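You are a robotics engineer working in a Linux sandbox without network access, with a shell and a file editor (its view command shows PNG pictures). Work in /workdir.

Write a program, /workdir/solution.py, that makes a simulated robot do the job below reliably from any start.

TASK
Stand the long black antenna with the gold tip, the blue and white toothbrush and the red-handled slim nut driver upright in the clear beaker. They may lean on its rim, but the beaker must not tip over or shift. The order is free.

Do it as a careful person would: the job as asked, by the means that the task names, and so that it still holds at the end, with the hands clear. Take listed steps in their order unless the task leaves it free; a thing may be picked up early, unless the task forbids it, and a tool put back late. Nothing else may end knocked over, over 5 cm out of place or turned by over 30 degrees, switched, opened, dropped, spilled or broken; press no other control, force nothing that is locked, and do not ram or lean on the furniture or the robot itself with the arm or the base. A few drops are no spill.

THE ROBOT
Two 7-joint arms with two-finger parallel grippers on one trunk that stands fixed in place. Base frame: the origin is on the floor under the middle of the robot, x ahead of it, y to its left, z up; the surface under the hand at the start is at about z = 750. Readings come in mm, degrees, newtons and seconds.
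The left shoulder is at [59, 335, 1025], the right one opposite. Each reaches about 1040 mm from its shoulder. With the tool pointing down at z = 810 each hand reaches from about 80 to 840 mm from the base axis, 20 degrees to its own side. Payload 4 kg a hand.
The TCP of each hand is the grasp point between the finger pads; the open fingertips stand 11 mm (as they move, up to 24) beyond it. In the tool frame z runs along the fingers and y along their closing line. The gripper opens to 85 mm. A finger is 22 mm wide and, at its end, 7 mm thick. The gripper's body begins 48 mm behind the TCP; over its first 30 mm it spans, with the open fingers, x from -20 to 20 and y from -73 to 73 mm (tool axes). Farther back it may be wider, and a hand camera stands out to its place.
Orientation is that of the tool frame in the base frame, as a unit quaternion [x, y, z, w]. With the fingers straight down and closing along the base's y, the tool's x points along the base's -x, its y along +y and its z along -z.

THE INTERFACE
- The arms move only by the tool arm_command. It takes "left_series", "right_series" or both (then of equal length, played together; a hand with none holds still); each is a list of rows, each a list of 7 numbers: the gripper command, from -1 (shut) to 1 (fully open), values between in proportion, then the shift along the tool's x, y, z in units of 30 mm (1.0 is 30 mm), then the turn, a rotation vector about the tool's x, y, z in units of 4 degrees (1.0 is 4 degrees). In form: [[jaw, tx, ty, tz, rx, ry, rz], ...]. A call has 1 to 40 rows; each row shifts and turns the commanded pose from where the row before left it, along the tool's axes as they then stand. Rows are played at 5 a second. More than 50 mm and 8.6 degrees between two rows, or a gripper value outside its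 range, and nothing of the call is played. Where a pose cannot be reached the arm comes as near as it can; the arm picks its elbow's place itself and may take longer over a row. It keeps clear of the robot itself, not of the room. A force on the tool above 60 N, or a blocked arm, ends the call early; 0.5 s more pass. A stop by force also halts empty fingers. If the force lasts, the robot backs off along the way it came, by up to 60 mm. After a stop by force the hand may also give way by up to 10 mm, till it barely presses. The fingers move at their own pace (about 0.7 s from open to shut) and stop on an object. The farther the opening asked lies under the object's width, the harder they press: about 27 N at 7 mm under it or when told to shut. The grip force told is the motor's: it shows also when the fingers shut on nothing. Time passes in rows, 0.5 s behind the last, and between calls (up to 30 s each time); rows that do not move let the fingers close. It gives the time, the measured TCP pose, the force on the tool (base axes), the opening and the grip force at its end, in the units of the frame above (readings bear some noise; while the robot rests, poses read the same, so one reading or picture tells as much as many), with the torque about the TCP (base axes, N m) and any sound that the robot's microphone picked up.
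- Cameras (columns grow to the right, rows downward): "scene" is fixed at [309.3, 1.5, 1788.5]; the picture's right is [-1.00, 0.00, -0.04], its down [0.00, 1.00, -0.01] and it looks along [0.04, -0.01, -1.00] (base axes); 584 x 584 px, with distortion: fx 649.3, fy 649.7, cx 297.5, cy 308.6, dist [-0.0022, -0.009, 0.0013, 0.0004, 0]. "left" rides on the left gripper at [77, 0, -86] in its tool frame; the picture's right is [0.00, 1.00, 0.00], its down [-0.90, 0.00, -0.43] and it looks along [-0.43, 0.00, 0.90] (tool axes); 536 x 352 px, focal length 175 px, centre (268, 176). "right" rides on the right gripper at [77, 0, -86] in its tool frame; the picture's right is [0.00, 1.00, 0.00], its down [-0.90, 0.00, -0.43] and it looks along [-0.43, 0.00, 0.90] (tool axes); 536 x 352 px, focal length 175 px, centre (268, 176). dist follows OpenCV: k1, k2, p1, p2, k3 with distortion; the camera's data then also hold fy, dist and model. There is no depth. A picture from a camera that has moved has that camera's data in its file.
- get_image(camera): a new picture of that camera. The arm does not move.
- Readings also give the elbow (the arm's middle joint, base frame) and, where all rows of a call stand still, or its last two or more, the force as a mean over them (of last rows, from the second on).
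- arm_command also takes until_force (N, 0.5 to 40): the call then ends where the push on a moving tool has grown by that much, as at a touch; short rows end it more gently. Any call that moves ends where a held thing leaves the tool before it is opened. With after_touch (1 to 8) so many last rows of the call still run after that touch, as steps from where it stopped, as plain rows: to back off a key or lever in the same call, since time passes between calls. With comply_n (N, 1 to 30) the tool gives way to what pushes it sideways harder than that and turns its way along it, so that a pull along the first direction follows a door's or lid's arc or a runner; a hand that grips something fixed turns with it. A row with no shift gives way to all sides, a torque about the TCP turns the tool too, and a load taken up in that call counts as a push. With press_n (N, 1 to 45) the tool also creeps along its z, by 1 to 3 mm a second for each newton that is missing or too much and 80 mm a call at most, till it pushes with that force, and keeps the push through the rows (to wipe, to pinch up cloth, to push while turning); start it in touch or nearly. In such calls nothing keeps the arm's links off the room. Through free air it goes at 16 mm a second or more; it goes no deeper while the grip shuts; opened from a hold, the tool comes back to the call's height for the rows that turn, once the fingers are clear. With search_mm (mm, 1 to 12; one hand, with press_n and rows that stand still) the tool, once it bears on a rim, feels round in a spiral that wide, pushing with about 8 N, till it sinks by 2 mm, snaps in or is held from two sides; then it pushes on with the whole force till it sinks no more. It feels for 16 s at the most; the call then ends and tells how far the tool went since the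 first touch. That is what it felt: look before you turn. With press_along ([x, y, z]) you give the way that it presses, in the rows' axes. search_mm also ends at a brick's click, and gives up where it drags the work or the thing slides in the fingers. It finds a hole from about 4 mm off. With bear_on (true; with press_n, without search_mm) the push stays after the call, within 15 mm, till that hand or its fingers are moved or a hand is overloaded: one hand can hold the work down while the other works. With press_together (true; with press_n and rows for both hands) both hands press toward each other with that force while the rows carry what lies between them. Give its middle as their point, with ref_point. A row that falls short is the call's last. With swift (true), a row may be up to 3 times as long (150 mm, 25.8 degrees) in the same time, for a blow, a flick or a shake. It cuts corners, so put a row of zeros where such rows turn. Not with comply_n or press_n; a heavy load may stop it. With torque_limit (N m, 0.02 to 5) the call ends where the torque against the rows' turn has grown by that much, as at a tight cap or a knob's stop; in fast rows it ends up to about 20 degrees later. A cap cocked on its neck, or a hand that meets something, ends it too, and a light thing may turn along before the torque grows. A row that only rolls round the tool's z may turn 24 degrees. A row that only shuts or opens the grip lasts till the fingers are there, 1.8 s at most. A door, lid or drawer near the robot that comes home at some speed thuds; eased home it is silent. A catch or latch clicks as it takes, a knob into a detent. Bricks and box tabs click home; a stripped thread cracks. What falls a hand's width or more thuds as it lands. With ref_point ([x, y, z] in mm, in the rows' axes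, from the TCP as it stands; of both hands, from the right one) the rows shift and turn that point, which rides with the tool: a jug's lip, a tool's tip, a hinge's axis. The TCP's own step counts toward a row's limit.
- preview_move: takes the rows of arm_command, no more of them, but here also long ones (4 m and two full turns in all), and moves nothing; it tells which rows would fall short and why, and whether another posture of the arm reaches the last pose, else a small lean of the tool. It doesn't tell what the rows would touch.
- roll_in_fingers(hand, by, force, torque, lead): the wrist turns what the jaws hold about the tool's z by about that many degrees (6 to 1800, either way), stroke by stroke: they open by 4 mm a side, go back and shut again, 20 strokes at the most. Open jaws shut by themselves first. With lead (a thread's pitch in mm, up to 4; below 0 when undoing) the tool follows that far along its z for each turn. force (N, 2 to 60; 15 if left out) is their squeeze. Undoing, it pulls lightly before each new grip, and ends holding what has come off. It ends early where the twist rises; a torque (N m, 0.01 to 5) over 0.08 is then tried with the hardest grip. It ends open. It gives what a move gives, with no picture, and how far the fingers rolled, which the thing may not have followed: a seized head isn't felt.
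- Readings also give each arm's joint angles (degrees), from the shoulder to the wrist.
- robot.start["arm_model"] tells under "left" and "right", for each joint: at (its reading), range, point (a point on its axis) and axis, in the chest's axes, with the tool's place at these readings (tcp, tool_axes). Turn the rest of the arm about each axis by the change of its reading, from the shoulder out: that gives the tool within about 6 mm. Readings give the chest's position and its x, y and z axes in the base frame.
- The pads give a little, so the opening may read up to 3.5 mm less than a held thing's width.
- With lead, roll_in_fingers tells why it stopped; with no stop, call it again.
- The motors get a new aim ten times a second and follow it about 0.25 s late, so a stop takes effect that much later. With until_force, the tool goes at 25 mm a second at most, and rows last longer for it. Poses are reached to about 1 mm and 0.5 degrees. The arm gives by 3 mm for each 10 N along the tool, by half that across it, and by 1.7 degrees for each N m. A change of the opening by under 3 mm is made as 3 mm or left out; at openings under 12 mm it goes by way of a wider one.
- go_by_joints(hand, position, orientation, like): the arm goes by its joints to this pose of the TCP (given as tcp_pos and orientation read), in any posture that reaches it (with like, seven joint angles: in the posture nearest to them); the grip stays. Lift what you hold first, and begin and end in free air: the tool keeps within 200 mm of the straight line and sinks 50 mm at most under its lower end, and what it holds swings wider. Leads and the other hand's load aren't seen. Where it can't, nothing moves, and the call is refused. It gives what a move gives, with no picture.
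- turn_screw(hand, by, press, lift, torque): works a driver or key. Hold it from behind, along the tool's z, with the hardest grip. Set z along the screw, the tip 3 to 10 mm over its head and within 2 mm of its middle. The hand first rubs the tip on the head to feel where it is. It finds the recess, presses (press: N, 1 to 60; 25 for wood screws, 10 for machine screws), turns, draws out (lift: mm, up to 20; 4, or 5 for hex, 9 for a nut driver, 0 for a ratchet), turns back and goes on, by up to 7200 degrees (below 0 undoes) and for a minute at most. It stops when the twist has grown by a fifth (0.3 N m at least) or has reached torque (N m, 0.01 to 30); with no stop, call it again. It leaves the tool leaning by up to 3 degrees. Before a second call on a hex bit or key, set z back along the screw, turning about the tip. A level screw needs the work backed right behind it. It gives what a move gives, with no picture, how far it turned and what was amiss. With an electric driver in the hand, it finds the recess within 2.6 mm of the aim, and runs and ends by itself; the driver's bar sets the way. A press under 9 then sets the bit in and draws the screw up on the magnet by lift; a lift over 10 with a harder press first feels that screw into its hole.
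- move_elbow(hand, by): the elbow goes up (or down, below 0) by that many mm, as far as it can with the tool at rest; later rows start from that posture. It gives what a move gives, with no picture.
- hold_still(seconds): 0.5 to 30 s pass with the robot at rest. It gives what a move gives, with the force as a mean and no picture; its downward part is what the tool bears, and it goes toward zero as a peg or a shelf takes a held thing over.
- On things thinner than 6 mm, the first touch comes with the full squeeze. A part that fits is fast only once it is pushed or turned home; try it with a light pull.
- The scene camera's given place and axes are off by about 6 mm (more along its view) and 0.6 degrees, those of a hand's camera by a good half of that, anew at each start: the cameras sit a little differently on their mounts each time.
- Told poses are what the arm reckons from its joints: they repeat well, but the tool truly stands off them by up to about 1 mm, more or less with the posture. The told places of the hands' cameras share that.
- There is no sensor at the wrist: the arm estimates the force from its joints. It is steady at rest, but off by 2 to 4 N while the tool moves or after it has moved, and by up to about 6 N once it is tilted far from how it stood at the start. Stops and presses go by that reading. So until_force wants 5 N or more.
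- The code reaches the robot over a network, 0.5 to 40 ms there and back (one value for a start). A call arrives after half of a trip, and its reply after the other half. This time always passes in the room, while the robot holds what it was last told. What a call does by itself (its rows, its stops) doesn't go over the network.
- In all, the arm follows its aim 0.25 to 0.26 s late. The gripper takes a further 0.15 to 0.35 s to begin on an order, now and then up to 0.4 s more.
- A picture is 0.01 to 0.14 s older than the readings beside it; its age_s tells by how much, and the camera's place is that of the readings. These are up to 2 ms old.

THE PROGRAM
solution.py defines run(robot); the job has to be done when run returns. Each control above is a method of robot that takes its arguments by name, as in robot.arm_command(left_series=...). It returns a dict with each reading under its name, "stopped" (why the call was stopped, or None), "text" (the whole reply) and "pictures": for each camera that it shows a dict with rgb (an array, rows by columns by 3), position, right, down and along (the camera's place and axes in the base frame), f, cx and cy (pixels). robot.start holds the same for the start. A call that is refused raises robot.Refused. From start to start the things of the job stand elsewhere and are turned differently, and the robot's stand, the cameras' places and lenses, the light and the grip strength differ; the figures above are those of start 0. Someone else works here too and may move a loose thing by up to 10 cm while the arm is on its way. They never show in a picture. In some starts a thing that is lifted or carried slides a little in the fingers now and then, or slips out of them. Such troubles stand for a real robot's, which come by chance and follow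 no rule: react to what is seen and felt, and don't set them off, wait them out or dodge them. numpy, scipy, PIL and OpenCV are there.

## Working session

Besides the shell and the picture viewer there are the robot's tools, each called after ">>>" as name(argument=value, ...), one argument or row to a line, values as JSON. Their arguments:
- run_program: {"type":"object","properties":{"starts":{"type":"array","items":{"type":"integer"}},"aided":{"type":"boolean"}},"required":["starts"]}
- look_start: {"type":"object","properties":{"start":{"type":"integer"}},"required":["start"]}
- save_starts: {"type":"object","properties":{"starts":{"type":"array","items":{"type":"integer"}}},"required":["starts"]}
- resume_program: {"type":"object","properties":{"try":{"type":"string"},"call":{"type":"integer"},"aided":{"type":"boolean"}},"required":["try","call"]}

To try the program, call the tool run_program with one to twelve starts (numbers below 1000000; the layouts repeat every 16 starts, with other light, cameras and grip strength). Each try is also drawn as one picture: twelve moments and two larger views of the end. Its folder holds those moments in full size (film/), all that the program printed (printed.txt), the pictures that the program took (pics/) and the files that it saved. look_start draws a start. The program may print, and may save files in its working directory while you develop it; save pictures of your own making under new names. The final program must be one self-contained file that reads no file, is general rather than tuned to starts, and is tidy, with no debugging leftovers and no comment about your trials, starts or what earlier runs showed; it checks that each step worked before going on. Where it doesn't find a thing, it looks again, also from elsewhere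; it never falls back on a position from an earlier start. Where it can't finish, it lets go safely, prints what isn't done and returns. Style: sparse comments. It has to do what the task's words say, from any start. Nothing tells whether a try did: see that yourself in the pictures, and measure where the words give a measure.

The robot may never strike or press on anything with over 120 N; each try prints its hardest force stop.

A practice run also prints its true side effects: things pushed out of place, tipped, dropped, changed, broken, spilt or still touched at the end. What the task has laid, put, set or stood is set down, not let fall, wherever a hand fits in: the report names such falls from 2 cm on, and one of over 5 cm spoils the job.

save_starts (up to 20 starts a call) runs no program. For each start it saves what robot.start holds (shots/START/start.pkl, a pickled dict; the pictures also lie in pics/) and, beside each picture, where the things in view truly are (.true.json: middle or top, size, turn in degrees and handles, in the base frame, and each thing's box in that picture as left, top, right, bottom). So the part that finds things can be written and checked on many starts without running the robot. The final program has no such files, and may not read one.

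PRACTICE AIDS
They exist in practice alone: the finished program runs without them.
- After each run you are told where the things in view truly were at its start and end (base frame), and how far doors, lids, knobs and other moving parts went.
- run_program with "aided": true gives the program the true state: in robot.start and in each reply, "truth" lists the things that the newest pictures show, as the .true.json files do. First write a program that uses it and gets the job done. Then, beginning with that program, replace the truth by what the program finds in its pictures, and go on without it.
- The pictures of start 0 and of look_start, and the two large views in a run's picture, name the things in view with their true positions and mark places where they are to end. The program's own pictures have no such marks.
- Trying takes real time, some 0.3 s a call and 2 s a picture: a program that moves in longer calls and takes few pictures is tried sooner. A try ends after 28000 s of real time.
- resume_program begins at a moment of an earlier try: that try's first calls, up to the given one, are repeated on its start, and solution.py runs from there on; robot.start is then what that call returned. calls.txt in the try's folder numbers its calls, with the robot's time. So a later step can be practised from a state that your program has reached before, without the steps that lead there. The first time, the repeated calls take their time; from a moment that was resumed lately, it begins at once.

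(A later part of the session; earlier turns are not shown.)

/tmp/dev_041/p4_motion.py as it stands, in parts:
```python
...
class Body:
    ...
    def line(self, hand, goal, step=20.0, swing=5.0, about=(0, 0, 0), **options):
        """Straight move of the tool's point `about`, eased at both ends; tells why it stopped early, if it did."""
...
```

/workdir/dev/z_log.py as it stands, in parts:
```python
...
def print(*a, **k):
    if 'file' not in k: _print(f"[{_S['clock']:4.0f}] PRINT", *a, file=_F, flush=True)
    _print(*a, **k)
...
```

>>> run_program(
  starts=[398,399,400,401,402,403,404,405,406,407,408,409],
)

```text
start 398: the program ran to its end; ended at 504 s after 223 calls; force stops 0; side effects: none; picture: runs/046_start398/film.png
truly, at the start (base frame, mm): toothbrush middle [435.0, -207.0, 758.0], turned 64.0 degrees; beaker middle [281.0, -243.0, 785.0], turned 23.0 degrees; nut driver middle [618.0, 43.0, 759.0], turned -145.0 degrees; long antenna middle [358.0, 29.0, 755.0], turned 10.0 degrees; front right bare motor middle [612.0, -284.0, 771.0], turned to -0.0 degrees (shut 0.0, open 360.0); sponge middle [340.0, -380.0, 766.0]; front left bare motor middle [663.0, -442.0, 771.0], turned to 0.0 degrees (shut 0.0, open 360.0); bare quadcopter middle [715.0, -338.0, 780.0], turned -162.0 degrees; cleaning dish middle [340.0, -530.0, 763.0], turned 180.0 degrees; rear right bare motor middle [754.0, -238.0, 771.0], turned to -0.0 degrees (shut 0.0, open 360.0); rear left bare motor middle [806.0, -396.0, 771.0], turned to 0.0 degrees (shut 0.0, open 360.0); third head strap link middle [670.0, -90.0, 762.0], turned to -0.0 degrees (shut -60.0, open 60.0); fourth head strap link middle [691.0, -64.0, 762.0], turned to -0.0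 degrees (shut -60.0, open 60.0); pliers middle [372.0, -680.0, 758.0], turned -100.0 degrees; second head strap link middle [683.0, -119.0, 762.0], turned to -0.0 degrees (shut -60.0, open 60.0); first head strap link middle [709.0, -134.0, 762.0], turned to -0.0 degrees (shut -60.0, open 60.0)
truly, at the end (base frame, mm): toothbrush middle [264.0, -215.0, 844.0], turned 125.0 degrees; beaker middle [281.0, -243.0, 785.0], turned 23.0 degrees; nut driver middle [277.0, -256.0, 831.0], turned 154.0 degrees; long antenna middle [326.0, -252.0, 854.0], turned 175.0 degrees; cleaning dish middle [340.0, -530.0, 763.0], turned 180.0 degrees; pliers middle [372.0, -680.0, 758.0], turned -100.0 degrees; dish cloth middle [399.0, 520.0, 751.0], its own corners [[534.0, 681.0, 751.0], [240.0, 654.0, 752.0], [262.0, 361.0, 751.0], [560.0, 383.0, 752.0]], 100% lying open; sponge middle [340.0, -380.0, 766.0]; lid middle [440.0, -900.0, 893.0], turned 150.0 degrees; alcohol bottle middle [440.0, -900.0, 824.0], turned 150.0 degrees
truly, parts that move: front right bare motor turns from 0 (shut) to 360 (open) degrees: -0 at the start, -0 to -0 on the way, -0 at the end; front left bare motor turns from 0 (shut) to 360 (open) degrees: 0 at the start, 0 to 0 on the way, 0 at the end; rear right bare motor turns from 0 (shut) to 360 (open) degrees: -0 at the start, -0 to -0 on the way, -0 at the end; rear left bare motor turns from 0 (shut) to 360 (open) degrees: 0 at the start, 0 to 0 on the way, 0 at the end; third head strap link turns from -60 (shut) to 60 (open) degrees: -0 at the start, -0 to -0 on the way, -0 at the end; fourth head strap link turns from -60 (shut) to 60 (open) degrees: -0 at the start, -0 to -0 on the way, -0 at the end; second head strap link turns from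 -60 (shut) to 60 (open) degrees: -0 at the start, -0 to -0 on the way, -0 at the end; first head strap link turns from -60 (shut) to 60 (open) degrees: -0 at the start, -0 to -0 on the way, -0 at the end
All three stand in the beaker.

start 399: the program ran to its end; ended at 1181 s after 524 calls; force stops 0; side effects: none; picture: runs/046_start399/film.png
truly, at the start (base frame, mm): toothbrush middle [486.0, -168.0, 758.0], turned -106.0 degrees; beaker middle [308.0, -47.0, 785.0], turned 121.0 degrees; nut driver middle [368.0, 93.0, 759.0], turned -94.0 degrees; long antenna middle [586.0, 119.0, 755.0], turned -117.0 degrees; sponge middle [340.0, -180.0, 766.0]; front left bare motor middle [663.0, -242.0, 771.0], turned to 0.0 degrees (shut 0.0, open 360.0); front right bare motor middle [612.0, -84.0, 771.0], turned to -0.0 degrees (shut 0.0, open 360.0); cleaning dish middle [340.0, -330.0, 763.0], turned 180.0 degrees; bare quadcopter middle [716.0, -138.0, 780.0], turned -162.0 degrees; pliers middle [372.0, -480.0, 758.0], turned -100.0 degrees; rear left bare motor middle [806.0, -196.0, 771.0], turned to 0.0 degrees (shut 0.0, open 360.0); anticlockwise spare propeller middle [700.0, -476.0, 758.0], turned -90.0 degrees; third head strap link middle [670.0, 110.0, 762.0], turned to -0.0 degrees (shut -60.0, open 60.0); rear right bare motor middle [754.0, -38.0, 771.0], turned to -0.0 degrees (shut 0.0, open 360.0); fourth head strap link middle [691.0, 136.0, 762.0], turned to -0.0 degrees (shut -60.0, open 60.0); second head strap link middle [683.0, 81.0, 762.0], turned to -0.0 degrees (shut -60.0, open 60.0)
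truly, at the end (base frame, mm): toothbrush middle [344.0, -53.0, 835.0], turned -15.0 degrees; beaker middle [308.0, -48.0, 785.0], turned 121.0 degrees; nut driver middle [303.0, -59.0, 831.0], turned 160.0 degrees; long antenna middle [275.0, -20.0, 856.0], turned -44.0 degrees; alcohol bottle middle [440.0, -700.0, 824.0], turned 150.0 degrees; pliers middle [372.0, -480.0, 758.0], turned -100.0 degrees; top right small parts cabinet drawer middle [354.0, -955.0, 998.0], slid to 0.0 (shut 0.0, open 125.0); second right small parts cabinet drawer middle [354.0, -955.0, 925.0], slid to 0.0 (shut 0.0, open 125.0); cleaning dish middle [340.0, -330.0, 763.0], turned 180.0 degrees; top third small parts cabinet drawer middle [451.0, -955.0, 998.0], slid to 0.0 (shut 0.0, open 125.0); second third small parts cabinet drawer middle [451.0, -955.0, 925.0], slid to 0.0 (shut 0.0, open 125.0); third right small parts cabinet drawer middle [354.0, -955.0, 852.0], slid to 0.0 (shut 0.0, open 125.0); insulating tape middle [580.0, -680.0, 759.0], turned 180.0 degrees; third third small parts cabinet drawer middle [451.0, -955.0, 852.0], slid to 0.0 (shut 0.0, open 125.0)
truly, parts that move: front left bare motor turns from 0 (shut) to 360 (open) degrees: 0 at the start, 0 to 0 on the way, 0 at the end; front right bare motor turns from 0 (shut) to 360 (open) degrees: -0 at the start, -0 to -0 on the way, -0 at the end; rear left bare motor turns from 0 (shut) to 360 (open) degrees: 0 at the start, 0 to 0 on the way, 0 at the end; third head strap link turns from -60 (shut) to 60 (open) degrees: -0 at the start, -0 to -0 on the way, -0 at the end; rear right bare motor turns from 0 (shut) to 360 (open) degrees: -0 at the start, -0 to -0 on the way, -0 at the end; fourth head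 strap link turns from -60 (shut) to 60 (open) degrees: -0 at the start, -0 to -0 on the way, -0 at the end; second head strap link turns from -60 (shut) to 60 (open) degrees: -0 at the start, -0 to -0 on the way, -0 at the end; first head strap link turns from -60 (shut) to 60 (open) degrees: -0 at the start, -0 to -0 on the way, -0 at the end
Setback: the antenna is not in the fingers
Setback: the antenna is not in the fingers
Setback: the toothbrush is not in the fingers
Setback: the toothbrush is not in the fingers
All three stand in the beaker.

start 400: the program ran to its end; ended at 547 s after 230 calls; force stops 0; side effects: none; picture: runs/046_start400/film.png
truly, at the start (base frame, mm): toothbrush middle [336.0, 83.0, 758.0], turned -79.0 degrees; beaker middle [333.0, -63.0, 785.0], turned 81.0 degrees; nut driver middle [517.0, -124.0, 759.0], turned -83.0 degrees; long antenna middle [619.0, 91.0, 755.0], turned 97.0 degrees; front right bare motor middle [612.0, -284.0, 771.0], turned to -0.0 degrees (shut 0.0, open 360.0); dish cloth middle [399.0, 520.0, 751.0], its own corners [[534.0, 681.0, 751.0], [240.0, 654.0, 752.0], [262.0, 361.0, 751.0], [560.0, 383.0, 752.0]], 100% lying open; sponge middle [340.0, -380.0, 766.0]
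truly, at the end (base frame, mm): toothbrush middle [317.0, -31.0, 840.0], turned 131.0 degrees; beaker middle [333.0, -63.0, 785.0], turned 81.0 degrees; nut driver middle [329.0, -76.0, 831.0], turned -84.0 degrees; long antenna middle [378.0, -68.0, 855.0], turned -168.0 degrees; cleaning dish middle [340.0, -530.0, 763.0], turned 180.0 degrees; pliers middle [372.0, -680.0, 758.0], turned -100.0 degrees; dish cloth middle [399.0, 520.0, 751.0], its own corners [[534.0, 681.0, 751.0], [240.0, 654.0, 752.0], [262.0, 361.0, 751.0], [560.0, 383.0, 752.0]], 100% lying open; sponge middle [340.0, -380.0, 766.0]
truly, parts that move: front right bare motor turns from 0 (shut) to 360 (open) degrees: -0 at the start, -0 to -0 on the way, -0 at the end; third head strap link turns from -60 (shut) to 60 (open) degrees: -0 at the start, -0 to -0 on the way, -0 at the end; fourth head strap link turns from -60 (shut) to 60 (open) degrees: -0 at the start, -0 to -0 on the way, -0 at the end; second head strap link turns from -60 (shut) to 60 (open) degrees: -0 at the start, -0 to -0 on the way, -0 at the end; first head strap link turns from -60 (shut) to 60 (open) degrees: -0 at the start, -0 to -0 on the way, -0 at the end; fifth head strap link turns from -60 (shut) to 60 (open) degrees: -0 at the start, -0 to -0 on the way, -0 at the end; sixth head strap link turns from -60 (shut) to 60 (open) degrees: -0 at the start, -0 to -0 on the way, -0 at the end; seventh head strap link turns from -60 (shut) to 60 (open) degrees: -0 at the start, -0 to -0 on the way, -0 at the end
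All three stand in the beaker.

start 401: the program ran to its end; ended at 850 s after 388 calls; force stops 0; side effects: none; picture: runs/046_start401/film.png
truly, at the start (base frame, mm): toothbrush middle [503.0, -220.0, 758.0], turned -121.0 degrees; beaker middle [413.0, -16.0, 785.0], turned 115.0 degrees; nut driver middle [673.0, 69.0, 759.0], turned 97.0 degrees; long antenna middle [471.0, 284.0, 755.0], turned 9.0 degrees; front right bare motor middle [612.0, -284.0, 771.0], turned to -0.0 degrees (shut 0.0, open 360.0); sponge middle [340.0, -380.0, 766.0]; third head strap link middle [670.0, -90.0, 762.0], turned to -0.0 degrees (shut -60.0, open 60.0); second head strap link middle [683.0, -119.0, 762.0], turned to -0.0 degrees (shut -60.0, open 60.0); dish cloth middle [399.0, 520.0, 751.0], its own corners [[534.0, 681.0, 751.0], [240.0, 654.0, 752.0], [262.0, 361.0, 751.0], [560.0, 383.0, 752.0]], 100% lying open; first head strap link middle [709.0, -134.0, 762.0], turned to -0.0 degrees (shut -60.0, open 60.0); fourth head strap link middle [691.0, -64.0, 762.0], turned to -0.0 degrees (shut -60.0, open 60.0)
truly, at the end (base frame, mm): toothbrush middle [438.0, -36.0, 844.0], turned -35.0 degrees; beaker middle [413.0, -16.0, 785.0], turned 115.0 degrees; nut driver middle [405.0, -26.0, 831.0], turned -55.0 degrees; long antenna middle [458.0, -11.0, 855.0], turned -157.0 degrees; cleaning dish middle [340.0, -530.0, 763.0], turned 180.0 degrees; pliers middle [372.0, -680.0, 758.0], turned -100.0 degrees; dish cloth middle [399.0, 520.0, 751.0], its own corners [[534.0, 681.0, 751.0], [240.0, 654.0, 752.0], [262.0, 361.0, 751.0], [560.0, 383.0, 752.0]], 100% lying open; sponge middle [340.0, -380.0, 766.0]
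truly, parts that move: front right bare motor turns from 0 (shut) to 360 (open) degrees: -0 at the start, -0 to -0 on the way, -0 at the end; third head strap link turns from -60 (shut) to 60 (open) degrees: -0 at the start, -0 to -0 on the way, -0 at the end; second head strap link turns from -60 (shut) to 60 (open) degrees: -0 at the start, -0 to -0 on the way, -0 at the end; first head strap link turns from -60 (shut) to 60 (open) degrees: -0 at the start, -0 to -0 on the way, -0 at the end; fourth head strap link turns from -60 (shut) to 60 (open) degrees: -0 at the start, -0 to -0 on the way, -0 at the end; fifth head strap link turns from -60 (shut) to 60 (open) degrees: -0 at the start, -0 to -0 on the way, -0 at the end; sixth head strap link turns from -60 (shut) to 60 (open) degrees: -0 at the start, -0 to -0 on the way, -0 at the end; rear right bare motor turns from 0 (shut) to 360 (open) degrees: -0 at the start, -0 to -0 on the way, -0 at the end
Setback: the nut driver is not in the fingers
Setback: the nut driver is not in the fingers
Setback: the nut driver is not in the fingers
All three stand in the beaker.

start 402: the program ran to its end; ended at 1248 s after 546 calls; force stops 0; side effects: none; picture: runs/046_start402/film.png
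truly, at the start (base frame, mm): toothbrush middle [402.0, 83.0, 758.0], turned 76.0 degrees; beaker middle [429.0, -93.0, 785.0], turned 153.0 degrees; nut driver middle [592.0, 25.0, 759.0], turned 64.0 degrees; long antenna middle [454.0, 268.0, 755.0], turned -161.0 degrees; third head strap link middle [670.0, -90.0, 762.0], turned to -0.0 degrees (shut -60.0, open 60.0); second head strap link middle [683.0, -119.0, 762.0], turned to -0.0 degrees (shut -60.0, open 60.0); front right bare motor middle [612.0, -284.0, 771.0], turned to -0.0 degrees (shut 0.0, open 360.0); fourth head strap link middle [691.0, -64.0, 762.0], turned to -0.0 degrees (shut -60.0, open 60.0); first head strap link middle [709.0, -134.0, 762.0], turned to -0.0 degrees (shut -60.0, open 60.0); spiral cable wrap middle [708.0, -102.0, 756.0], turned 112.0 degrees; fifth head strap link middle [726.0, -57.0, 762.0], turned to -0.0 degrees (shut -60.0, open 60.0); dish cloth middle [399.0, 520.0, 751.0], its own corners [[534.0, 681.0, 751.0], [240.0, 654.0, 752.0], [262.0, 361.0, 751.0], [560.0, 383.0, 752.0]], 100% lying open; sponge middle [340.0, -380.0, 766.0]; sixth head strap link middle [758.0, -62.0, 762.0], turned to -0.0 degrees (shut -60.0, open 60.0); rear right bare motor middle [754.0, -238.0, 771.0], turned to -0.0 degrees (shut 0.0, open 360.0); seventh head strap link middle [788.0, -52.0, 761.0], turned to -0.0 degrees (shut -60.0, open 60.0)
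truly, at the end (base frame, mm): toothbrush middle [400.0, -73.0, 842.0], turned 145.0 degrees; beaker middle [429.0, -93.0, 785.0], turned 153.0 degrees; nut driver middle [434.0, -107.0, 831.0], turned -20.0 degrees; long antenna middle [472.0, -75.0, 855.0], turned -141.0 degrees; cleaning dish middle [340.0, -530.0, 763.0], turned 180.0 degrees; pliers middle [372.0, -680.0, 758.0], turned -100.0 degrees; dish cloth middle [399.0, 520.0, 751.0], its own corners [[534.0, 681.0, 751.0], [240.0, 654.0, 752.0], [262.0, 361.0, 751.0], [560.0, 383.0, 752.0]], 100% lying open; sponge middle [340.0, -380.0, 766.0]
truly, parts that move: third head strap link turns from -60 (shut) to 60 (open) degrees: -0 at the start, -0 to -0 on the way, -0 at the end; second head strap link turns from -60 (shut) to 60 (open) degrees: -0 at the start, -0 to -0 on the way, -0 at the end; front right bare motor turns from 0 (shut) to 360 (open) degrees: -0 at the start, -0 to -0 on the way, -0 at the end; fourth head strap link turns from -60 (shut) to 60 (open) degrees: -0 at the start, -0 to -0 on the way, -0 at the end; first head strap link turns from -60 (shut) to 60 (open) degrees: -0 at the start, -0 to -0 on the way, -0 at the end; fifth head strap link turns from -60 (shut) to 60 (open) degrees: -0 at the start, -0 to -0 on the way, -0 at the end; sixth head strap link turns from -60 (shut) to 60 (open) degrees: -0 at the start, -0 to -0 on the way, -0 at the end; rear right bare motor turns from 0 (shut) to 360 (open) degrees: -0 at the start, -0 to -0 on the way, -0 at the end
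Setback: no way into the beaker for the toothbrush
Setback: the toothbrush is not in the fingers
Setback: the toothbrush is not in the fingers
Setback: the toothbrush is not in the fingers
Setback: the toothbrush is not in the fingers
All three stand in the beaker.

start 403: the program ran to its end; ended at 588 s after 250 calls; force stops 0; side effects: none; picture: runs/046_start403/film.png
truly, at the start (base frame, mm): toothbrush middle [609.0, -67.0, 758.0], turned 129.0 degrees; beaker middle [513.0, -434.0, 785.0], turned -4.0 degrees; nut driver middle [259.0, 22.0, 759.0], turned -83.0 degrees; long antenna middle [373.0, -132.0, 755.0], turned -22.0 degrees; sponge middle [340.0, -380.0, 766.0]; cleaning dish middle [340.0, -530.0, 763.0], turned -180.0 degrees; front right bare motor middle [612.0, -284.0, 771.0], turned to -0.0 degrees (shut 0.0, open 360.0); front left bare motor middle [663.0, -442.0, 771.0], turned to 0.0 degrees (shut 0.0, open 360.0); third head strap link middle [670.0, -89.0, 762.0], turned to -0.0 degrees (shut -60.0, open 60.0); pliers middle [372.0, -680.0, 758.0], turned -100.0 degrees
truly, at the end (base frame, mm): toothbrush middle [482.0, -440.0, 846.0], turned -163.0 degrees; beaker middle [513.0, -434.0, 785.0], turned -4.0 degrees; nut driver middle [522.0, -446.0, 831.0], turned 46.0 degrees; long antenna middle [543.0, -399.0, 854.0], turned -134.0 degrees; cleaning dish middle [340.0, -530.0, 763.0], turned -180.0 degrees; pliers middle [372.0, -680.0, 758.0], turned -100.0 degrees; dish cloth middle [399.0, 520.0, 751.0], its own corners [[533.0, 681.0, 751.0], [239.0, 654.0, 752.0], [262.0, 361.0, 751.0], [560.0, 384.0, 752.0]], 100% lying open; sponge middle [340.0, -380.0, 766.0]; alcohol bottle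 middle [440.0, -900.0, 824.0], turned 150.0 degrees
truly, parts that move: front right bare motor turns from 0 (shut) to 360 (open) degrees: -0 at the start, -0 to -0 on the way, -0 at the end; front left bare motor turns from 0 (shut) to 360 (open) degrees: 0 at the start, 0 to 0 on the way, 0 at the end; third head strap link turns from -60 (shut) to 60 (open) degrees: -0 at the start, -0 to -0 on the way, -0 at the end; rear left bare motor turns from 0 (shut) to 360 (open) degrees: 0 at the start, 0 to 0 on the way, 0 at the end; rear right bare motor turns from 0 (shut) to 360 (open) degrees: -0 at the start, -0 to -0 on the way, -0 at the end; second head strap link turns from -60 (shut) to 60 (open) degrees: -0 at the start, -0 to -0 on the way, -0 at the end; first head strap link turns from -60 (shut) to 60 (open) degrees: -0 at the start, -0 to -0 on the way, -0 at the end; fourth head strap link turns from -60 (shut) to 60 (open) degrees: -0 at the start, -0 to -0 on the way, -0 at the end
All three stand in the beaker.

start 404: the program ran to its end; ended at 668 s after 295 calls; force stops 0; side effects: none; picture: runs/046_start404/film.png
truly, at the start (base frame, mm): toothbrush middle [606.0, -10.0, 758.0], turned -21.0 degrees; beaker middle [602.0, -115.0, 785.0], turned 134.0 degrees; nut driver middle [478.0, 239.0, 759.0], turned -109.0 degrees; long antenna middle [324.0, 289.0, 755.0], turned -166.0 degrees; dish cloth middle [399.0, 520.0, 751.0], its own corners [[534.0, 681.0, 751.0], [240.0, 654.0, 752.0], [262.0, 361.0, 751.0], [560.0, 383.0, 752.0]], 100% lying open; third head strap link middle [670.0, -90.0, 762.0], turned to -0.0 degrees (shut -60.0, open 60.0); second head strap link middle [683.0, -119.0, 762.0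], turned to -0.0 degrees (shut -60.0, open 60.0); front right bare motor middle [612.0, -284.0, 771.0], turned to -0.0 degrees (shut 0.0, open 360.0); fourth head strap link middle [691.0, -64.0, 762.0], turned to -0.0 degrees (shut -60.0, open 60.0); first head strap link middle [709.0, -134.0, 762.0], turned to -0.0 degrees (shut -60.0, open 60.0); spiral cable wrap middle [708.0, -102.0, 756.0], turned 112.0 degrees; fifth head strap link middle [726.0, -57.0, 762.0], turned to -0.0 degrees (shut -60.0, open 60.0)
truly, at the end (base frame, mm): toothbrush middle [631.0, -131.0, 844.0], turned -25.0 degrees; beaker middle [602.0, -115.0, 785.0], turned 134.0 degrees; nut driver middle [596.0, -103.0, 831.0], turned 179.0 degrees; long antenna middle [560.0, -131.0, 855.0], turned 43.0 degrees; cleaning dish middle [340.0, -530.0, 763.0], turned 180.0 degrees; pliers middle [372.0, -680.0, 758.0], turned -100.0 degrees; dish cloth middle [399.0, 520.0, 751.0], its own corners [[534.0, 681.0, 751.0], [240.0, 654.0, 752.0], [262.0, 361.0, 751.0], [560.0, 383.0, 752.0]], 100% lying open; sponge middle [340.0, -380.0, 766.0]; alcohol bottle middle [440.0, -900.0, 824.0], turned 150.0 degrees
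truly, parts that move: third head strap link turns from -60 (shut) to 60 (open) degrees: -0 at the start, -0 to -0 on the way, -0 at the end; second head strap link turns from -60 (shut) to 60 (open) degrees: -0 at the start, -0 to -0 on the way, -0 at the end; front right bare motor turns from 0 (shut) to 360 (open) degrees: -0 at the start, -0 to -0 on the way, -0 at the end; fourth head strap link turns from -60 (shut) to 60 (open) degrees: -0 at the start, -0 to -0 on the way, -0 at the end; first head strap link turns from -60 (shut) to 60 (open) degrees: -0 at the start, -0 to -0 on the way, -0 at the end; fifth head strap link turns from -60 (shut) to 60 (open) degrees: -0 at the start, -0 to -0 on the way, -0 at the end; rear right bare motor turns from 0 (shut) to 360 (open) degrees: -0 at the start, -0 to -0 on the way, -0 at the end; sixth head strap link turns from -60 (shut) to 60 (open) degrees: -0 at the start, -0 to -0 on the way, -0 at the end
Setback: the nut driver is not in the fingers
All three stand in the beaker.

start 405: the program ran to its end; ended at 726 s after 314 calls; force stops 0; side effects: none; picture: runs/046_start405/film.png
truly, at the start (base frame, mm): toothbrush middle [591.0, 10.0, 758.0], turned -35.0 degrees; beaker middle [334.0, -245.0, 785.0], turned -29.0 degrees; nut driver middle [384.0, 29.0, 759.0], turned -45.0 degrees; long antenna middle [467.0, 199.0, 755.0], turned -16.0 degrees; front right bare motor middle [612.0, -284.0, 771.0], turned to -0.0 degrees (shut 0.0, open 360.0); third head strap link middle [670.0, -90.0, 762.0], turned to -0.0 degrees (shut -60.0, open 60.0); second head strap link middle [683.0, -119.0, 762.0], turned to -0.0 degrees (shut -60.0, open 60.0); sponge middle [340.0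, -380.0, 766.0]; fourth head strap link middle [691.0, -64.0, 762.0], turned to -0.0 degrees (shut -60.0, open 60.0); spiral cable wrap middle [708.0, -102.0, 756.0], turned 112.0 degrees
truly, at the end (base frame, mm): toothbrush middle [366.0, -244.0, 843.0], turned 8.0 degrees; beaker middle [332.0, -251.0, 785.0], turned -24.0 degrees; nut driver middle [329.0, -265.0, 831.0], turned 15.0 degrees; long antenna middle [302.0, -215.0, 854.0], turned -57.0 degrees; cleaning dish middle [340.0, -530.0, 763.0], turned 180.0 degrees; pliers middle [372.0, -680.0, 758.0], turned -100.0 degrees; dish cloth middle [399.0, 520.0, 751.0], its own corners [[534.0, 681.0, 751.0], [240.0, 654.0, 752.0], [262.0, 361.0, 751.0], [560.0, 383.0, 752.0]], 100% lying open; sponge middle [340.0, -380.0, 766.0]
truly, parts that move: front right bare motor turns from 0 (shut) to 360 (open) degrees: -0 at the start, -0 to -0 on the way, -0 at the end; third head strap link turns from -60 (shut) to 60 (open) degrees: -0 at the start, -0 to -0 on the way, -0 at the end; second head strap link turns from -60 (shut) to 60 (open) degrees: -0 at the start, -0 to -0 on the way, -0 at the end; fourth head strap link turns from -60 (shut) to 60 (open) degrees: -0 at the start, -0 to -0 on the way, -0 at the end; rear right bare motor turns from 0 (shut) to 360 (open) degrees: -0 at the start, -0 to -0 on the way, -0 at the end; front left bare motor turns from 0 (shut) to 360 (open) degrees: 0 at the start, 0 to 0 on the way, 0 at the end; fifth head strap link turns from -60 (shut) to 60 (open) degrees: -0 at the start, -0 to -0 on the way, -0 at the end; rear left bare motor turns from 0 (shut) to 360 (open) degrees: 0 at the start, 0 to 0 on the way, 0 at the end
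Setback: the nut driver is not in the fingers
Setback: the antenna is not in the fingers
All three stand in the beaker.

start 406: the program ran to its end; ended at 703 s after 301 calls; force stops 0; side effects: none; picture: runs/046_start406/film.png
truly, at the start (base frame, mm): toothbrush middle [554.0, 119.0, 758.0], turned 13.0 degrees; beaker middle [588.0, -127.0, 785.0], turned -15.0 degrees; nut driver middle [524.0, -23.0, 759.0], turned -163.0 degrees; long antenna middle [605.0, 256.0, 755.0], turned 32.0 degrees; sponge middle [390.0, -380.0, 766.0]; front right bare motor middle [662.0, -284.0, 771.0], turned to -0.0 degrees (shut 0.0, open 360.0)
truly, at the end (base frame, mm): toothbrush middle [614.0, -110.0, 846.0], turned 20.0 degrees; beaker middle [588.0, -127.0, 785.0], turned -15.0 degrees; nut driver middle [591.0, -139.0, 831.0], turned 161.0 degrees; long antenna middle [549.0, -105.0, 855.0], turned -56.0 degrees; cleaning dish middle [390.0, -530.0, 763.0], turned 180.0 degrees; pliers middle [422.0, -680.0, 758.0], turned -100.0 degrees; dish cloth middle [449.0, 520.0, 751.0], its own corners [[584.0, 681.0, 751.0], [290.0, 654.0, 752.0], [312.0, 361.0, 751.0], [610.0, 383.0, 752.0]], 100% lying open; sponge middle [390.0, -380.0, 766.0]
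truly, parts that move: front right bare motor turns from 0 (shut) to 360 (open) degrees: -0 at the start, -0 to -0 on the way, -0 at the end; third head strap link turns from -60 (shut) to 60 (open) degrees: -0 at the start, -0 to -0 on the way, -0 at the end; second head strap link turns from -60 (shut) to 60 (open) degrees: -0 at the start, -0 to -0 on the way, -0 at the end; fourth head strap link turns from -60 (shut) to 60 (open) degrees: -0 at the start, -0 to -0 on the way, -0 at the end; first head strap link turns from -60 (shut) to 60 (open) degrees: -0 at the start, -0 to -0 on the way, -0 at the end; fifth head strap link turns from -60 (shut) to 60 (open) degrees: -0 at the start, -0 to -0 on the way, -0 at the end; rear right bare motor turns from 0 (shut) to 360 (open) degrees: -0 at the start, -0 to -0 on the way, -0 at the end; eighth head strap link turns from -60 (shut) to 60 (open) degrees: -0 at the start, -0 to -0 on the way, -0 at the end
Setback: the antenna is not in the fingers
All three stand in the beaker.

start 407: the program ran to its end; ended at 502 s after 221 calls; force stops 0; side effects: none; picture: runs/046_start407/film.png
truly, at the start (base frame, mm): toothbrush middle [526.0, -181.0, 758.0], turned -81.0 degrees; beaker middle [344.0, -146.0, 785.0], turned 105.0 degrees; nut driver middle [349.0, -59.0, 759.0], turned -5.0 degrees; long antenna middle [544.0, 219.0, 755.0], turned 59.0 degrees; front right bare motor middle [612.0, -284.0, 771.0], turned to -0.0 degrees (shut 0.0, open 360.0); sponge middle [340.0, -380.0, 766.0]; third head strap link middle [670.0, -89.0, 762.0], turned to -0.0 degrees (shut -60.0, open 60.0); second head strap link middle [683.0, -118.0, 762.0], turned to -0.0 degrees (shut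 -60.0, open 60.0); first head strap link middle [709.0, -134.0, 762.0], turned to -0.0 degrees (shut -60.0, open 60.0); fourth head strap link middle [691.0, -63.0, 762.0], turned to -0.0 degrees (shut -60.0, open 60.0); spiral cable wrap middle [708.0, -102.0, 756.0], turned 112.0 degrees
truly, at the end (base frame, mm): toothbrush middle [322.0, -122.0, 841.0], turned 151.0 degrees; beaker middle [344.0, -146.0, 785.0], turned 105.0 degrees; nut driver middle [336.0, -158.0, 831.0], turned -60.0 degrees; long antenna middle [389.0, -153.0, 855.0], turned -179.0 degrees; cleaning dish middle [340.0, -530.0, 763.0], turned -180.0 degrees; pliers middle [372.0, -680.0, 758.0], turned -100.0 degrees; dish cloth middle [399.0, 520.0, 751.0], its own corners [[533.0, 681.0, 751.0], [239.0, 654.0, 752.0], [262.0, 361.0, 751.0], [560.0, 384.0, 752.0]], 100% lying open; sponge middle [340.0, -380.0, 766.0]; alcohol bottle middle [440.0, -900.0, 824.0], turned 150.0 degrees
truly, parts that move: front right bare motor turns from 0 (shut) to 360 (open) degrees: -0 at the start, -0 to -0 on the way, -0 at the end; third head strap link turns from -60 (shut) to 60 (open) degrees: -0 at the start, -0 to -0 on the way, -0 at the end; second head strap link turns from -60 (shut) to 60 (open) degrees: -0 at the start, -0 to -0 on the way, -0 at the end; first head strap link turns from -60 (shut) to 60 (open) degrees: -0 at the start, -0 to -0 on the way, -0 at the end; fourth head strap link turns from -60 (shut) to 60 (open) degrees: -0 at the start, -0 to -0 on the way, -0 at the end; fifth head strap link turns from -60 (shut) to 60 (open) degrees: -0 at the start, -0 to -0 on the way, -0 at the end; rear right bare motor turns from 0 (shut) to 360 (open) degrees: -0 at the start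, -0 to -0 on the way, -0 at the end; sixth head strap link turns from -60 (shut) to 60 (open) degrees: -0 at the start, -0 to -0 on the way, -0 at the end
All three stand in the beaker.

start 408: the program ran to its end; ended at 1356 s after 633 calls; force stops 0; side effects: none; picture: runs/046_start408/film.png
truly, at the start (base frame, mm): toothbrush middle [515.0, -112.0, 758.0], turned 158.0 degrees; beaker middle [665.0, -174.0, 785.0], turned 80.0 degrees; nut driver middle [660.0, 100.0, 759.0], turned 61.0 degrees; long antenna middle [719.0, 336.0, 755.0], turned -84.0 degrees; front right bare motor middle [662.0, -334.0, 771.0], turned to -0.0 degrees (shut 0.0, open 360.0); third head strap link middle [720.0, -140.0, 762.0], turned to -0.0 degrees (shut -60.0, open 60.0); second head strap link middle [733.0, -169.0, 762.0], turned to -0.0 degrees (shut -60.0, open 60.0); fourth head strap link middle [741.0, -114.0, 762.0], turned to -0.0 degrees (shut -60.0, open 60.0); first head strap link middle [759.0, -184.0, 762.0], turned to -0.0 degrees (shut -60.0, open 60.0); spiral cable wrap middle [758.0, -152.0, 756.0], turned 112.0 degrees; fifth head strap link middle [776.0, -107.0, 762.0], turned to -0.0 degrees (shut -60.0, open 60.0); sponge middle [390.0, -430.0, 766.0]; sixth head strap link middle [808.0, -112.0, 762.0], turned to -0.0 degrees (shut -60.0, open 60.0); rear right bare motor middle [804.0, -288.0, 771.0], turned to -0.0 degrees (shut 0.0, open 360.0); dish cloth middle [449.0, 470.0, 751.0], its own corners [[584.0, 631.0, 751.0], [290.0, 604.0, 752.0], [312.0, 311.0, 751.0], [610.0, 333.0, 752.0]], 100% lying open; bare quadcopter middle [765.0, -388.0, 780.0], turned -162.0 degrees
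truly, at the end (base frame, mm): toothbrush middle [638.0, -191.0, 832.0], turned -150.0 degrees; beaker middle [665.0, -174.0, 785.0], turned 80.0 degrees; nut driver middle [670.0, -187.0, 831.0], turned -67.0 degrees; long antenna middle [650.0, -132.0, 856.0], turned -49.0 degrees; cleaning dish middle [390.0, -580.0, 763.0], turned 180.0 degrees; sponge middle [390.0, -430.0, 766.0]; pliers middle [422.0, -730.0, 758.0], turned -100.0 degrees; dish cloth middle [449.0, 470.0, 751.0], its own corners [[584.0, 631.0, 751.0], [290.0, 604.0, 752.0], [312.0, 311.0, 751.0], [610.0, 333.0, 752.0]], 100% lying open; lid middle [490.0, -950.0, 893.0], turned 150.0 degrees
truly, parts that move: front right bare motor turns from 0 (shut) to 360 (open) degrees: -0 at the start, -0 to -0 on the way, -0 at the end; third head strap link turns from -60 (shut) to 60 (open) degrees: -0 at the start, -0 to -0 on the way, -0 at the end; second head strap link turns from -60 (shut) to 60 (open) degrees: -0 at the start, -0 to -0 on the way, -0 at the end; fourth head strap link turns from -60 (shut) to 60 (open) degrees: -0 at the start, -0 to -0 on the way, -0 at the end; first head strap link turns from -60 (shut) to 60 (open) degrees: -0 at the start, -0 to -0 on the way, -0 at the end; fifth head strap link turns from -60 (shut) to 60 (open) degrees: -0 at the start, -0 to -0 on the way, -0 at the end; sixth head strap link turns from -60 (shut) to 60 (open) degrees: -0 at the start, -0 to -0 on the way, -0 at the end; rear right bare motor turns from 0 (shut) to 360 (open) degrees: -0 at the start, -0 to -0 on the way, -0 at the end
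Setback: the nut driver is not in the fingers
Setback: the nut driver is not in the fingers
Setback: the nut driver is not in the fingers
Setback: the nut driver is not in the fingers
Setback: the antenna is not in the fingers
Setback: the antenna is not in the fingers
Setback: the toothbrush is not in the fingers
All three stand in the beaker.

start 409: the program ran to its end; ended at 1234 s after 537 calls; force stops 0; side effects: none; picture: runs/046_start409/film.png
truly, at the start (base frame, mm): toothbrush middle [495.0, 25.0, 758.0], turned -79.0 degrees; beaker middle [432.0, -197.0, 785.0], turned -121.0 degrees; nut driver middle [262.0, 313.0, 759.0], turned -111.0 degrees; long antenna middle [483.0, 258.0, 755.0], turned 24.0 degrees; dish cloth middle [399.0, 570.0, 751.0], its own corners [[534.0, 731.0, 751.0], [240.0, 704.0, 752.0], [262.0, 411.0, 751.0], [560.0, 433.0, 752.0]], 100% lying open
truly, at the end (base frame, mm): toothbrush middle [411.0, -171.0, 843.0], turned 129.0 degrees; beaker middle [432.0, -197.0, 785.0], turned -121.0 degrees; nut driver middle [433.0, -212.0, 831.0], turned -80.0 degrees; long antenna middle [471.0, -219.0, 855.0], turned 118.0 degrees; pliers middle [372.0, -630.0, 758.0], turned -100.0 degrees; cleaning dish middle [340.0, -480.0, 763.0], turned 180.0 degrees; dish cloth middle [399.0, 570.0, 751.0], its own corners [[534.0, 731.0, 751.0], [240.0, 704.0, 752.0], [262.0, 411.0, 751.0], [560.0, 433.0, 752.0]], 100% lying open; sponge middle [337.0, -327.0, 766.0]
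truly, parts that move: front right bare motor turns from 0 (shut) to 360 (open) degrees: -0 at the start, -0 to -0 on the way, -0 at the end; third head strap link turns from -60 (shut) to 60 (open) degrees: -0 at the start, -0 to -0 on the way, -0 at the end; second head strap link turns from -60 (shut) to 60 (open) degrees: -0 at the start, -0 to -0 on the way, -0 at the end; first head strap link turns from -60 (shut) to 60 (open) degrees: -0 at the start, -0 to -0 on the way, -0 at the end; fourth head strap link turns from -60 (shut) to 60 (open) degrees: -0 at the start, -0 to -0 on the way, -0 at the end; rear right bare motor turns from 0 (shut) to 360 (open) degrees: -0 at the start, -0 to -0 on the way, -0 at the end; fifth head strap link turns from -60 (shut) to 60 (open) degrees: -0 at the start, -0 to -0 on the way, -0 at the end; front left bare motor turns from 0 (shut) to 360 (open) degrees: 0 at the start, 0 to 0 on the way, 0 at the end
Setback: the toothbrush is not in the fingers
Setback: the toothbrush is not in the fingers
Setback: the toothbrush is not in the fingers
All three stand in the beaker.
```

View /workdir/runs/046_start405/film.png

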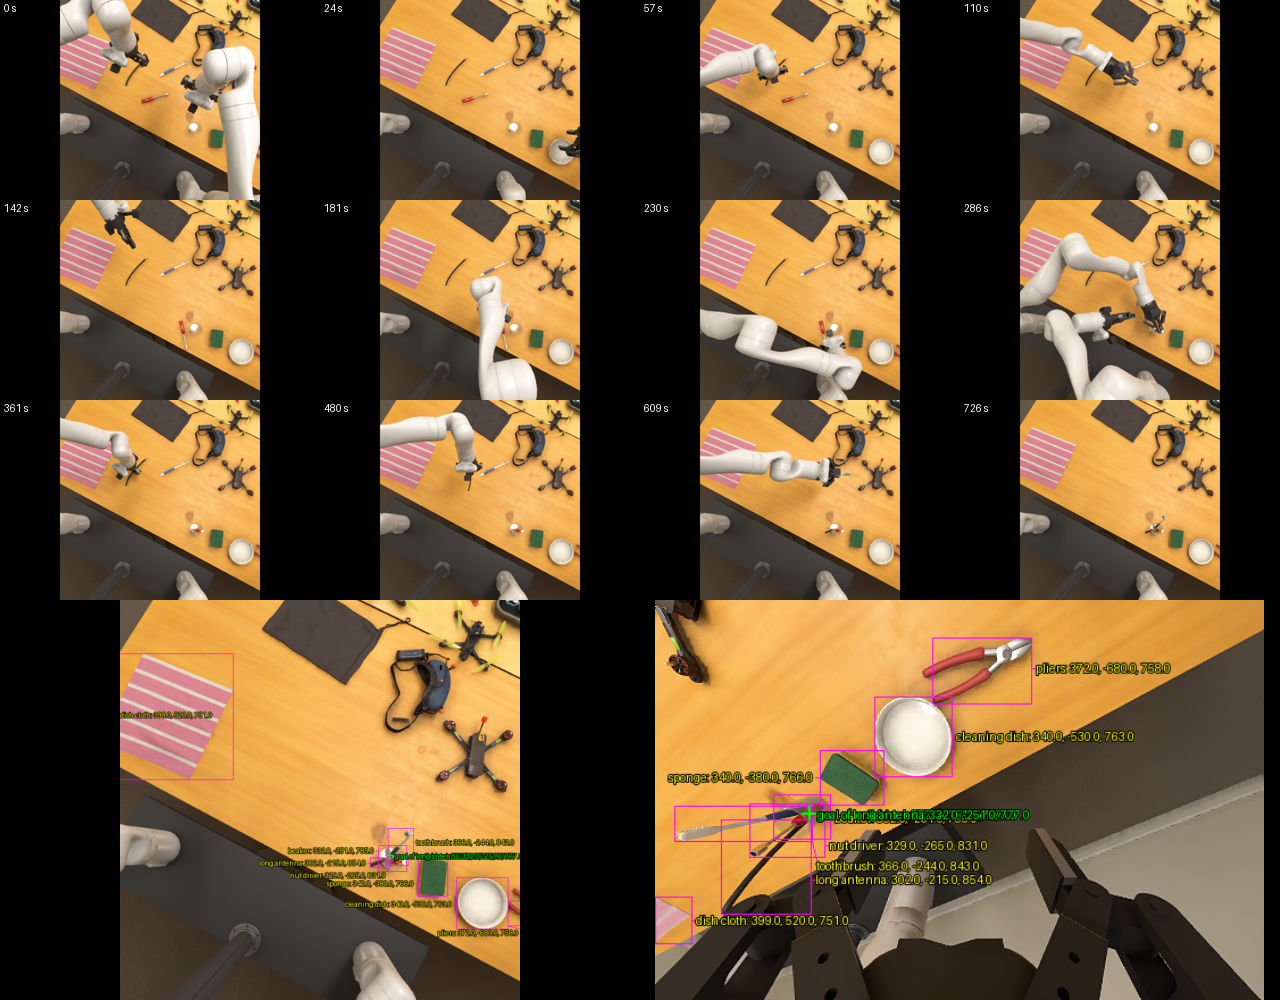

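```bash
cd /workdir/runs/046_start405; awk '{printf "%s:%s:%s ", $1, int($2), substr($4,1,2)}' calls.txt; echo; ls pics | grep png | tr '\n' ' '; ls film
```

```text
1:6:go 2:8:go 3:11:go 4:13:go 5:15:go 6:17:go 7:17:ge 8:19:go 9:19:ge 10:24:go 11:27:go 12:30:go 13:32:go 14:34:go 15:36:go 16:38:go 17:40:go 18:40:ge 19:46:go 20:48:go 21:48:ge 22:57:go 23:57:ge 24:64:go 25:66:go 26:66:ge 27:82:ar 28:85:go 29:85:ge 30:90:ar 31:90:ge 32:93:ar 33:93:ge 34:95:ar 35:97:ar 36:99:ar 37:100:ar 38:102:go 39:104:go 40:107:go 41:110:go 42:112:go 43:113:ar 44:116:go 45:118:go 46:121:go 47:123:go 48:127:go 49:130:go 50:130:ge 51:133:go 52:136:go 53:138:go 54:140:go 55:142:go 56:144:go 57:146:go 58:148:ar 59:148:ge 60:153:go 61:155:go 62:156:go 63:158:go 64:160:go 65:160:ge 66:160:ge 67:161:ge 68:171:go 69:173:go 70:175:go 71:177:go 72:178:go 73:180:go 74:182:go 75:183:go 76:183:ge 77:186:go 78:189:go 79:191:go 80:191:ge 81:206:go 82:208:go 83:210:go 84:212:go 85:214:go 86:216:go 87:218:ar 88:220:go 89:222:go 90:224:go 91:226:go 92:228:go 93:230:go 94:230:ge 95:235:ar 96:235:ge 97:237:ar 98:237:ge 99:240:ar 100:242:ar 101:244:ar 102:245:ar 103:248:go 104:250:go 105:251:go 106:253:go 107:255:go 108:257:go 109:258:go 110:262:go 111:264:go 112:265:go 113:267:go 114:269:go 115:271:go 116:273:go 117:273:ge 118:276:ar 119:276:ge 120:278:ar 121:282:ar 122:282:ge 123:286:ar 124:287:ar 125:289:ar 126:290:ar 127:292:ar 128:295:ar 129:297:go 130:299:go 131:301:go 132:303:go 133:305:go 134:306:go 135:306:ge 136:308:go 137:310:go 138:312:go 139:314:go 140:316:go 141:318:go 142:320:go 143:322:go 144:324:go 145:327:go 146:329:go 147:331:ar 148:331:ge 149:341:ar 150:345:go 151:348:go 152:352:go 153:353:go 154:353:ge 155:358:ar 156:358:ge 157:361:ar 158:361:ge 159:363:ar 160:365:ar 161:366:ar 162:368:ar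 163:371:go 164:373:ar 165:375:go 166:378:go 167:380:go 168:382:go 169:385:go 170:388:go 171:388:ge 172:392:go 173:395:go 174:397:go 175:399:go 176:401:go 177:402:go 178:404:go 179:406:ar 180:406:ge 181:416:go 182:418:go 183:420:go 184:422:go 185:424:go 186:424:ge 187:424:ge 188:424:ge 189:431:go 190:433:go 191:434:go 192:436:go 193:436:ge 194:441:go 195:443:go 196:443:ge 197:454:ar 198:457:go 199:460:go 200:462:go 201:462:ge 202:467:ar 203:467:ge 204:470:ar 205:470:ge 206:473:ar 207:474:ar 208:476:ar 209:477:ar 210:480:go 211:481:go 212:483:go 213:485:go 214:488:go 215:490:go 216:490:ge 217:495:ar 218:495:ge 219:499:ar 220:502:ar 221:502:ge 222:506:ar 223:508:ar 224:511:ar 225:512:ar 226:515:ar 227:518:go 228:520:go 229:522:go 230:525:go 231:528:go 232:530:go 233:532:go 234:534:go 235:535:go 236:535:ge 237:538:go 238:540:go 239:542:go 240:544:go 241:546:go 242:548:go 243:550:go 244:551:go 245:553:go 246:555:go 247:557:go 248:559:go 249:560:ar 250:560:ge 251:577:ar 252:579:go 253:581:go 254:584:go 255:586:go 256:586:ge 257:590:ar 258:590:ge 259:593:ar 260:593:ge 261:596:ar 262:597:ar 263:599:ar 264:601:ar 265:604:go 266:606:go 267:608:go 268:610:go 269:613:go 270:614:go 271:617:go 272:619:go 273:621:go 274:622:go 275:624:go 276:626:go 277:626:ge 278:631:ar 279:631:ge 280:637:ar 281:637:ge 282:642:ar 283:644:ar 284:647:ar 285:649:ar 286:652:ar 287:655:go 288:657:go 289:660:go 290:663:go 291:665:go 292:667:go 293:670:go 294:672:go 295:675:go 296:675:ge 297:678:go 298:680:go 299:683:go 300:686:go 301:688:go 302:690:go 303:692:go 304:694:go 305:696:go 306:697:go 307:699:ar 308:699:ge 309:715:go 310:717:go 311:719:go 312:721:go 313:723:go 314:725:go 
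000_left.png 000_right.png 000_scene.png 010_right.png 012_right.png 024_left.png 028_left.png 031_left.png 035_left.png 039_left.png 042_left.png 044_left.png 066_right.png 077_left.png 084_left.png 085_right.png 086_scene.png 097_right.png 102_right.png 119_left.png 121_left.png 123_left.png 145_right.png 147_right.png 150_right.png 165_right.png 179_left.png 186_left.png 188_left.png 191_left.png 205_right.png 215_left.png 222_left.png 223_right.png 224_scene.png 229_left.png 232_left.png 238_left.png 240_left.png 242_left.png 254_right.png 256_right.png 259_right.png 276_right.png 290_left.png 297_left.png 299_left.png 301_left.png 319_right.png 321_right.png 323_right.png 339_right.png 352_left.png 00_0s.png
01_24s.png
02_57s.png
03_110s.png
04_142s.png
05_181s.png
06_230s.png
07_286s.png
08_361s.png
09_480s.png
10_609s.png
11_726s.png
```

```bash
cd /workdir/runs/046_start405/film; python -c "
from PIL import Image, ImageDraw
n=['02_57s','03_110s','04_142s','06_230s','08_361s','11_726s']
im=Image.open(n[0]+'.png'); print(im.size); s=im.size[1]/200
W=Image.new('RGB',(400*3,400*2))
cx=im.size[0]/2+(193-160)*s; cy=128*s
for i,k in enumerate(n):
    c=Image.open(k+'.png').crop((int(cx-40),int(cy-40),int(cx+40),int(cy+40))).resize((400,400),Image.BICUBIC); d=ImageDraw.Draw(c)
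    for g in range(0,400,50): d.line((g,0,g,400),fill=(0,0,255)); d.line((0,g,400,g),fill=(0,0,255))
    d.text((5,5),k); W.paste(c,(400*(i%3),400*(i//3)))
W.save('/tmp/m.png')
"
```

```text
(640, 400)
```

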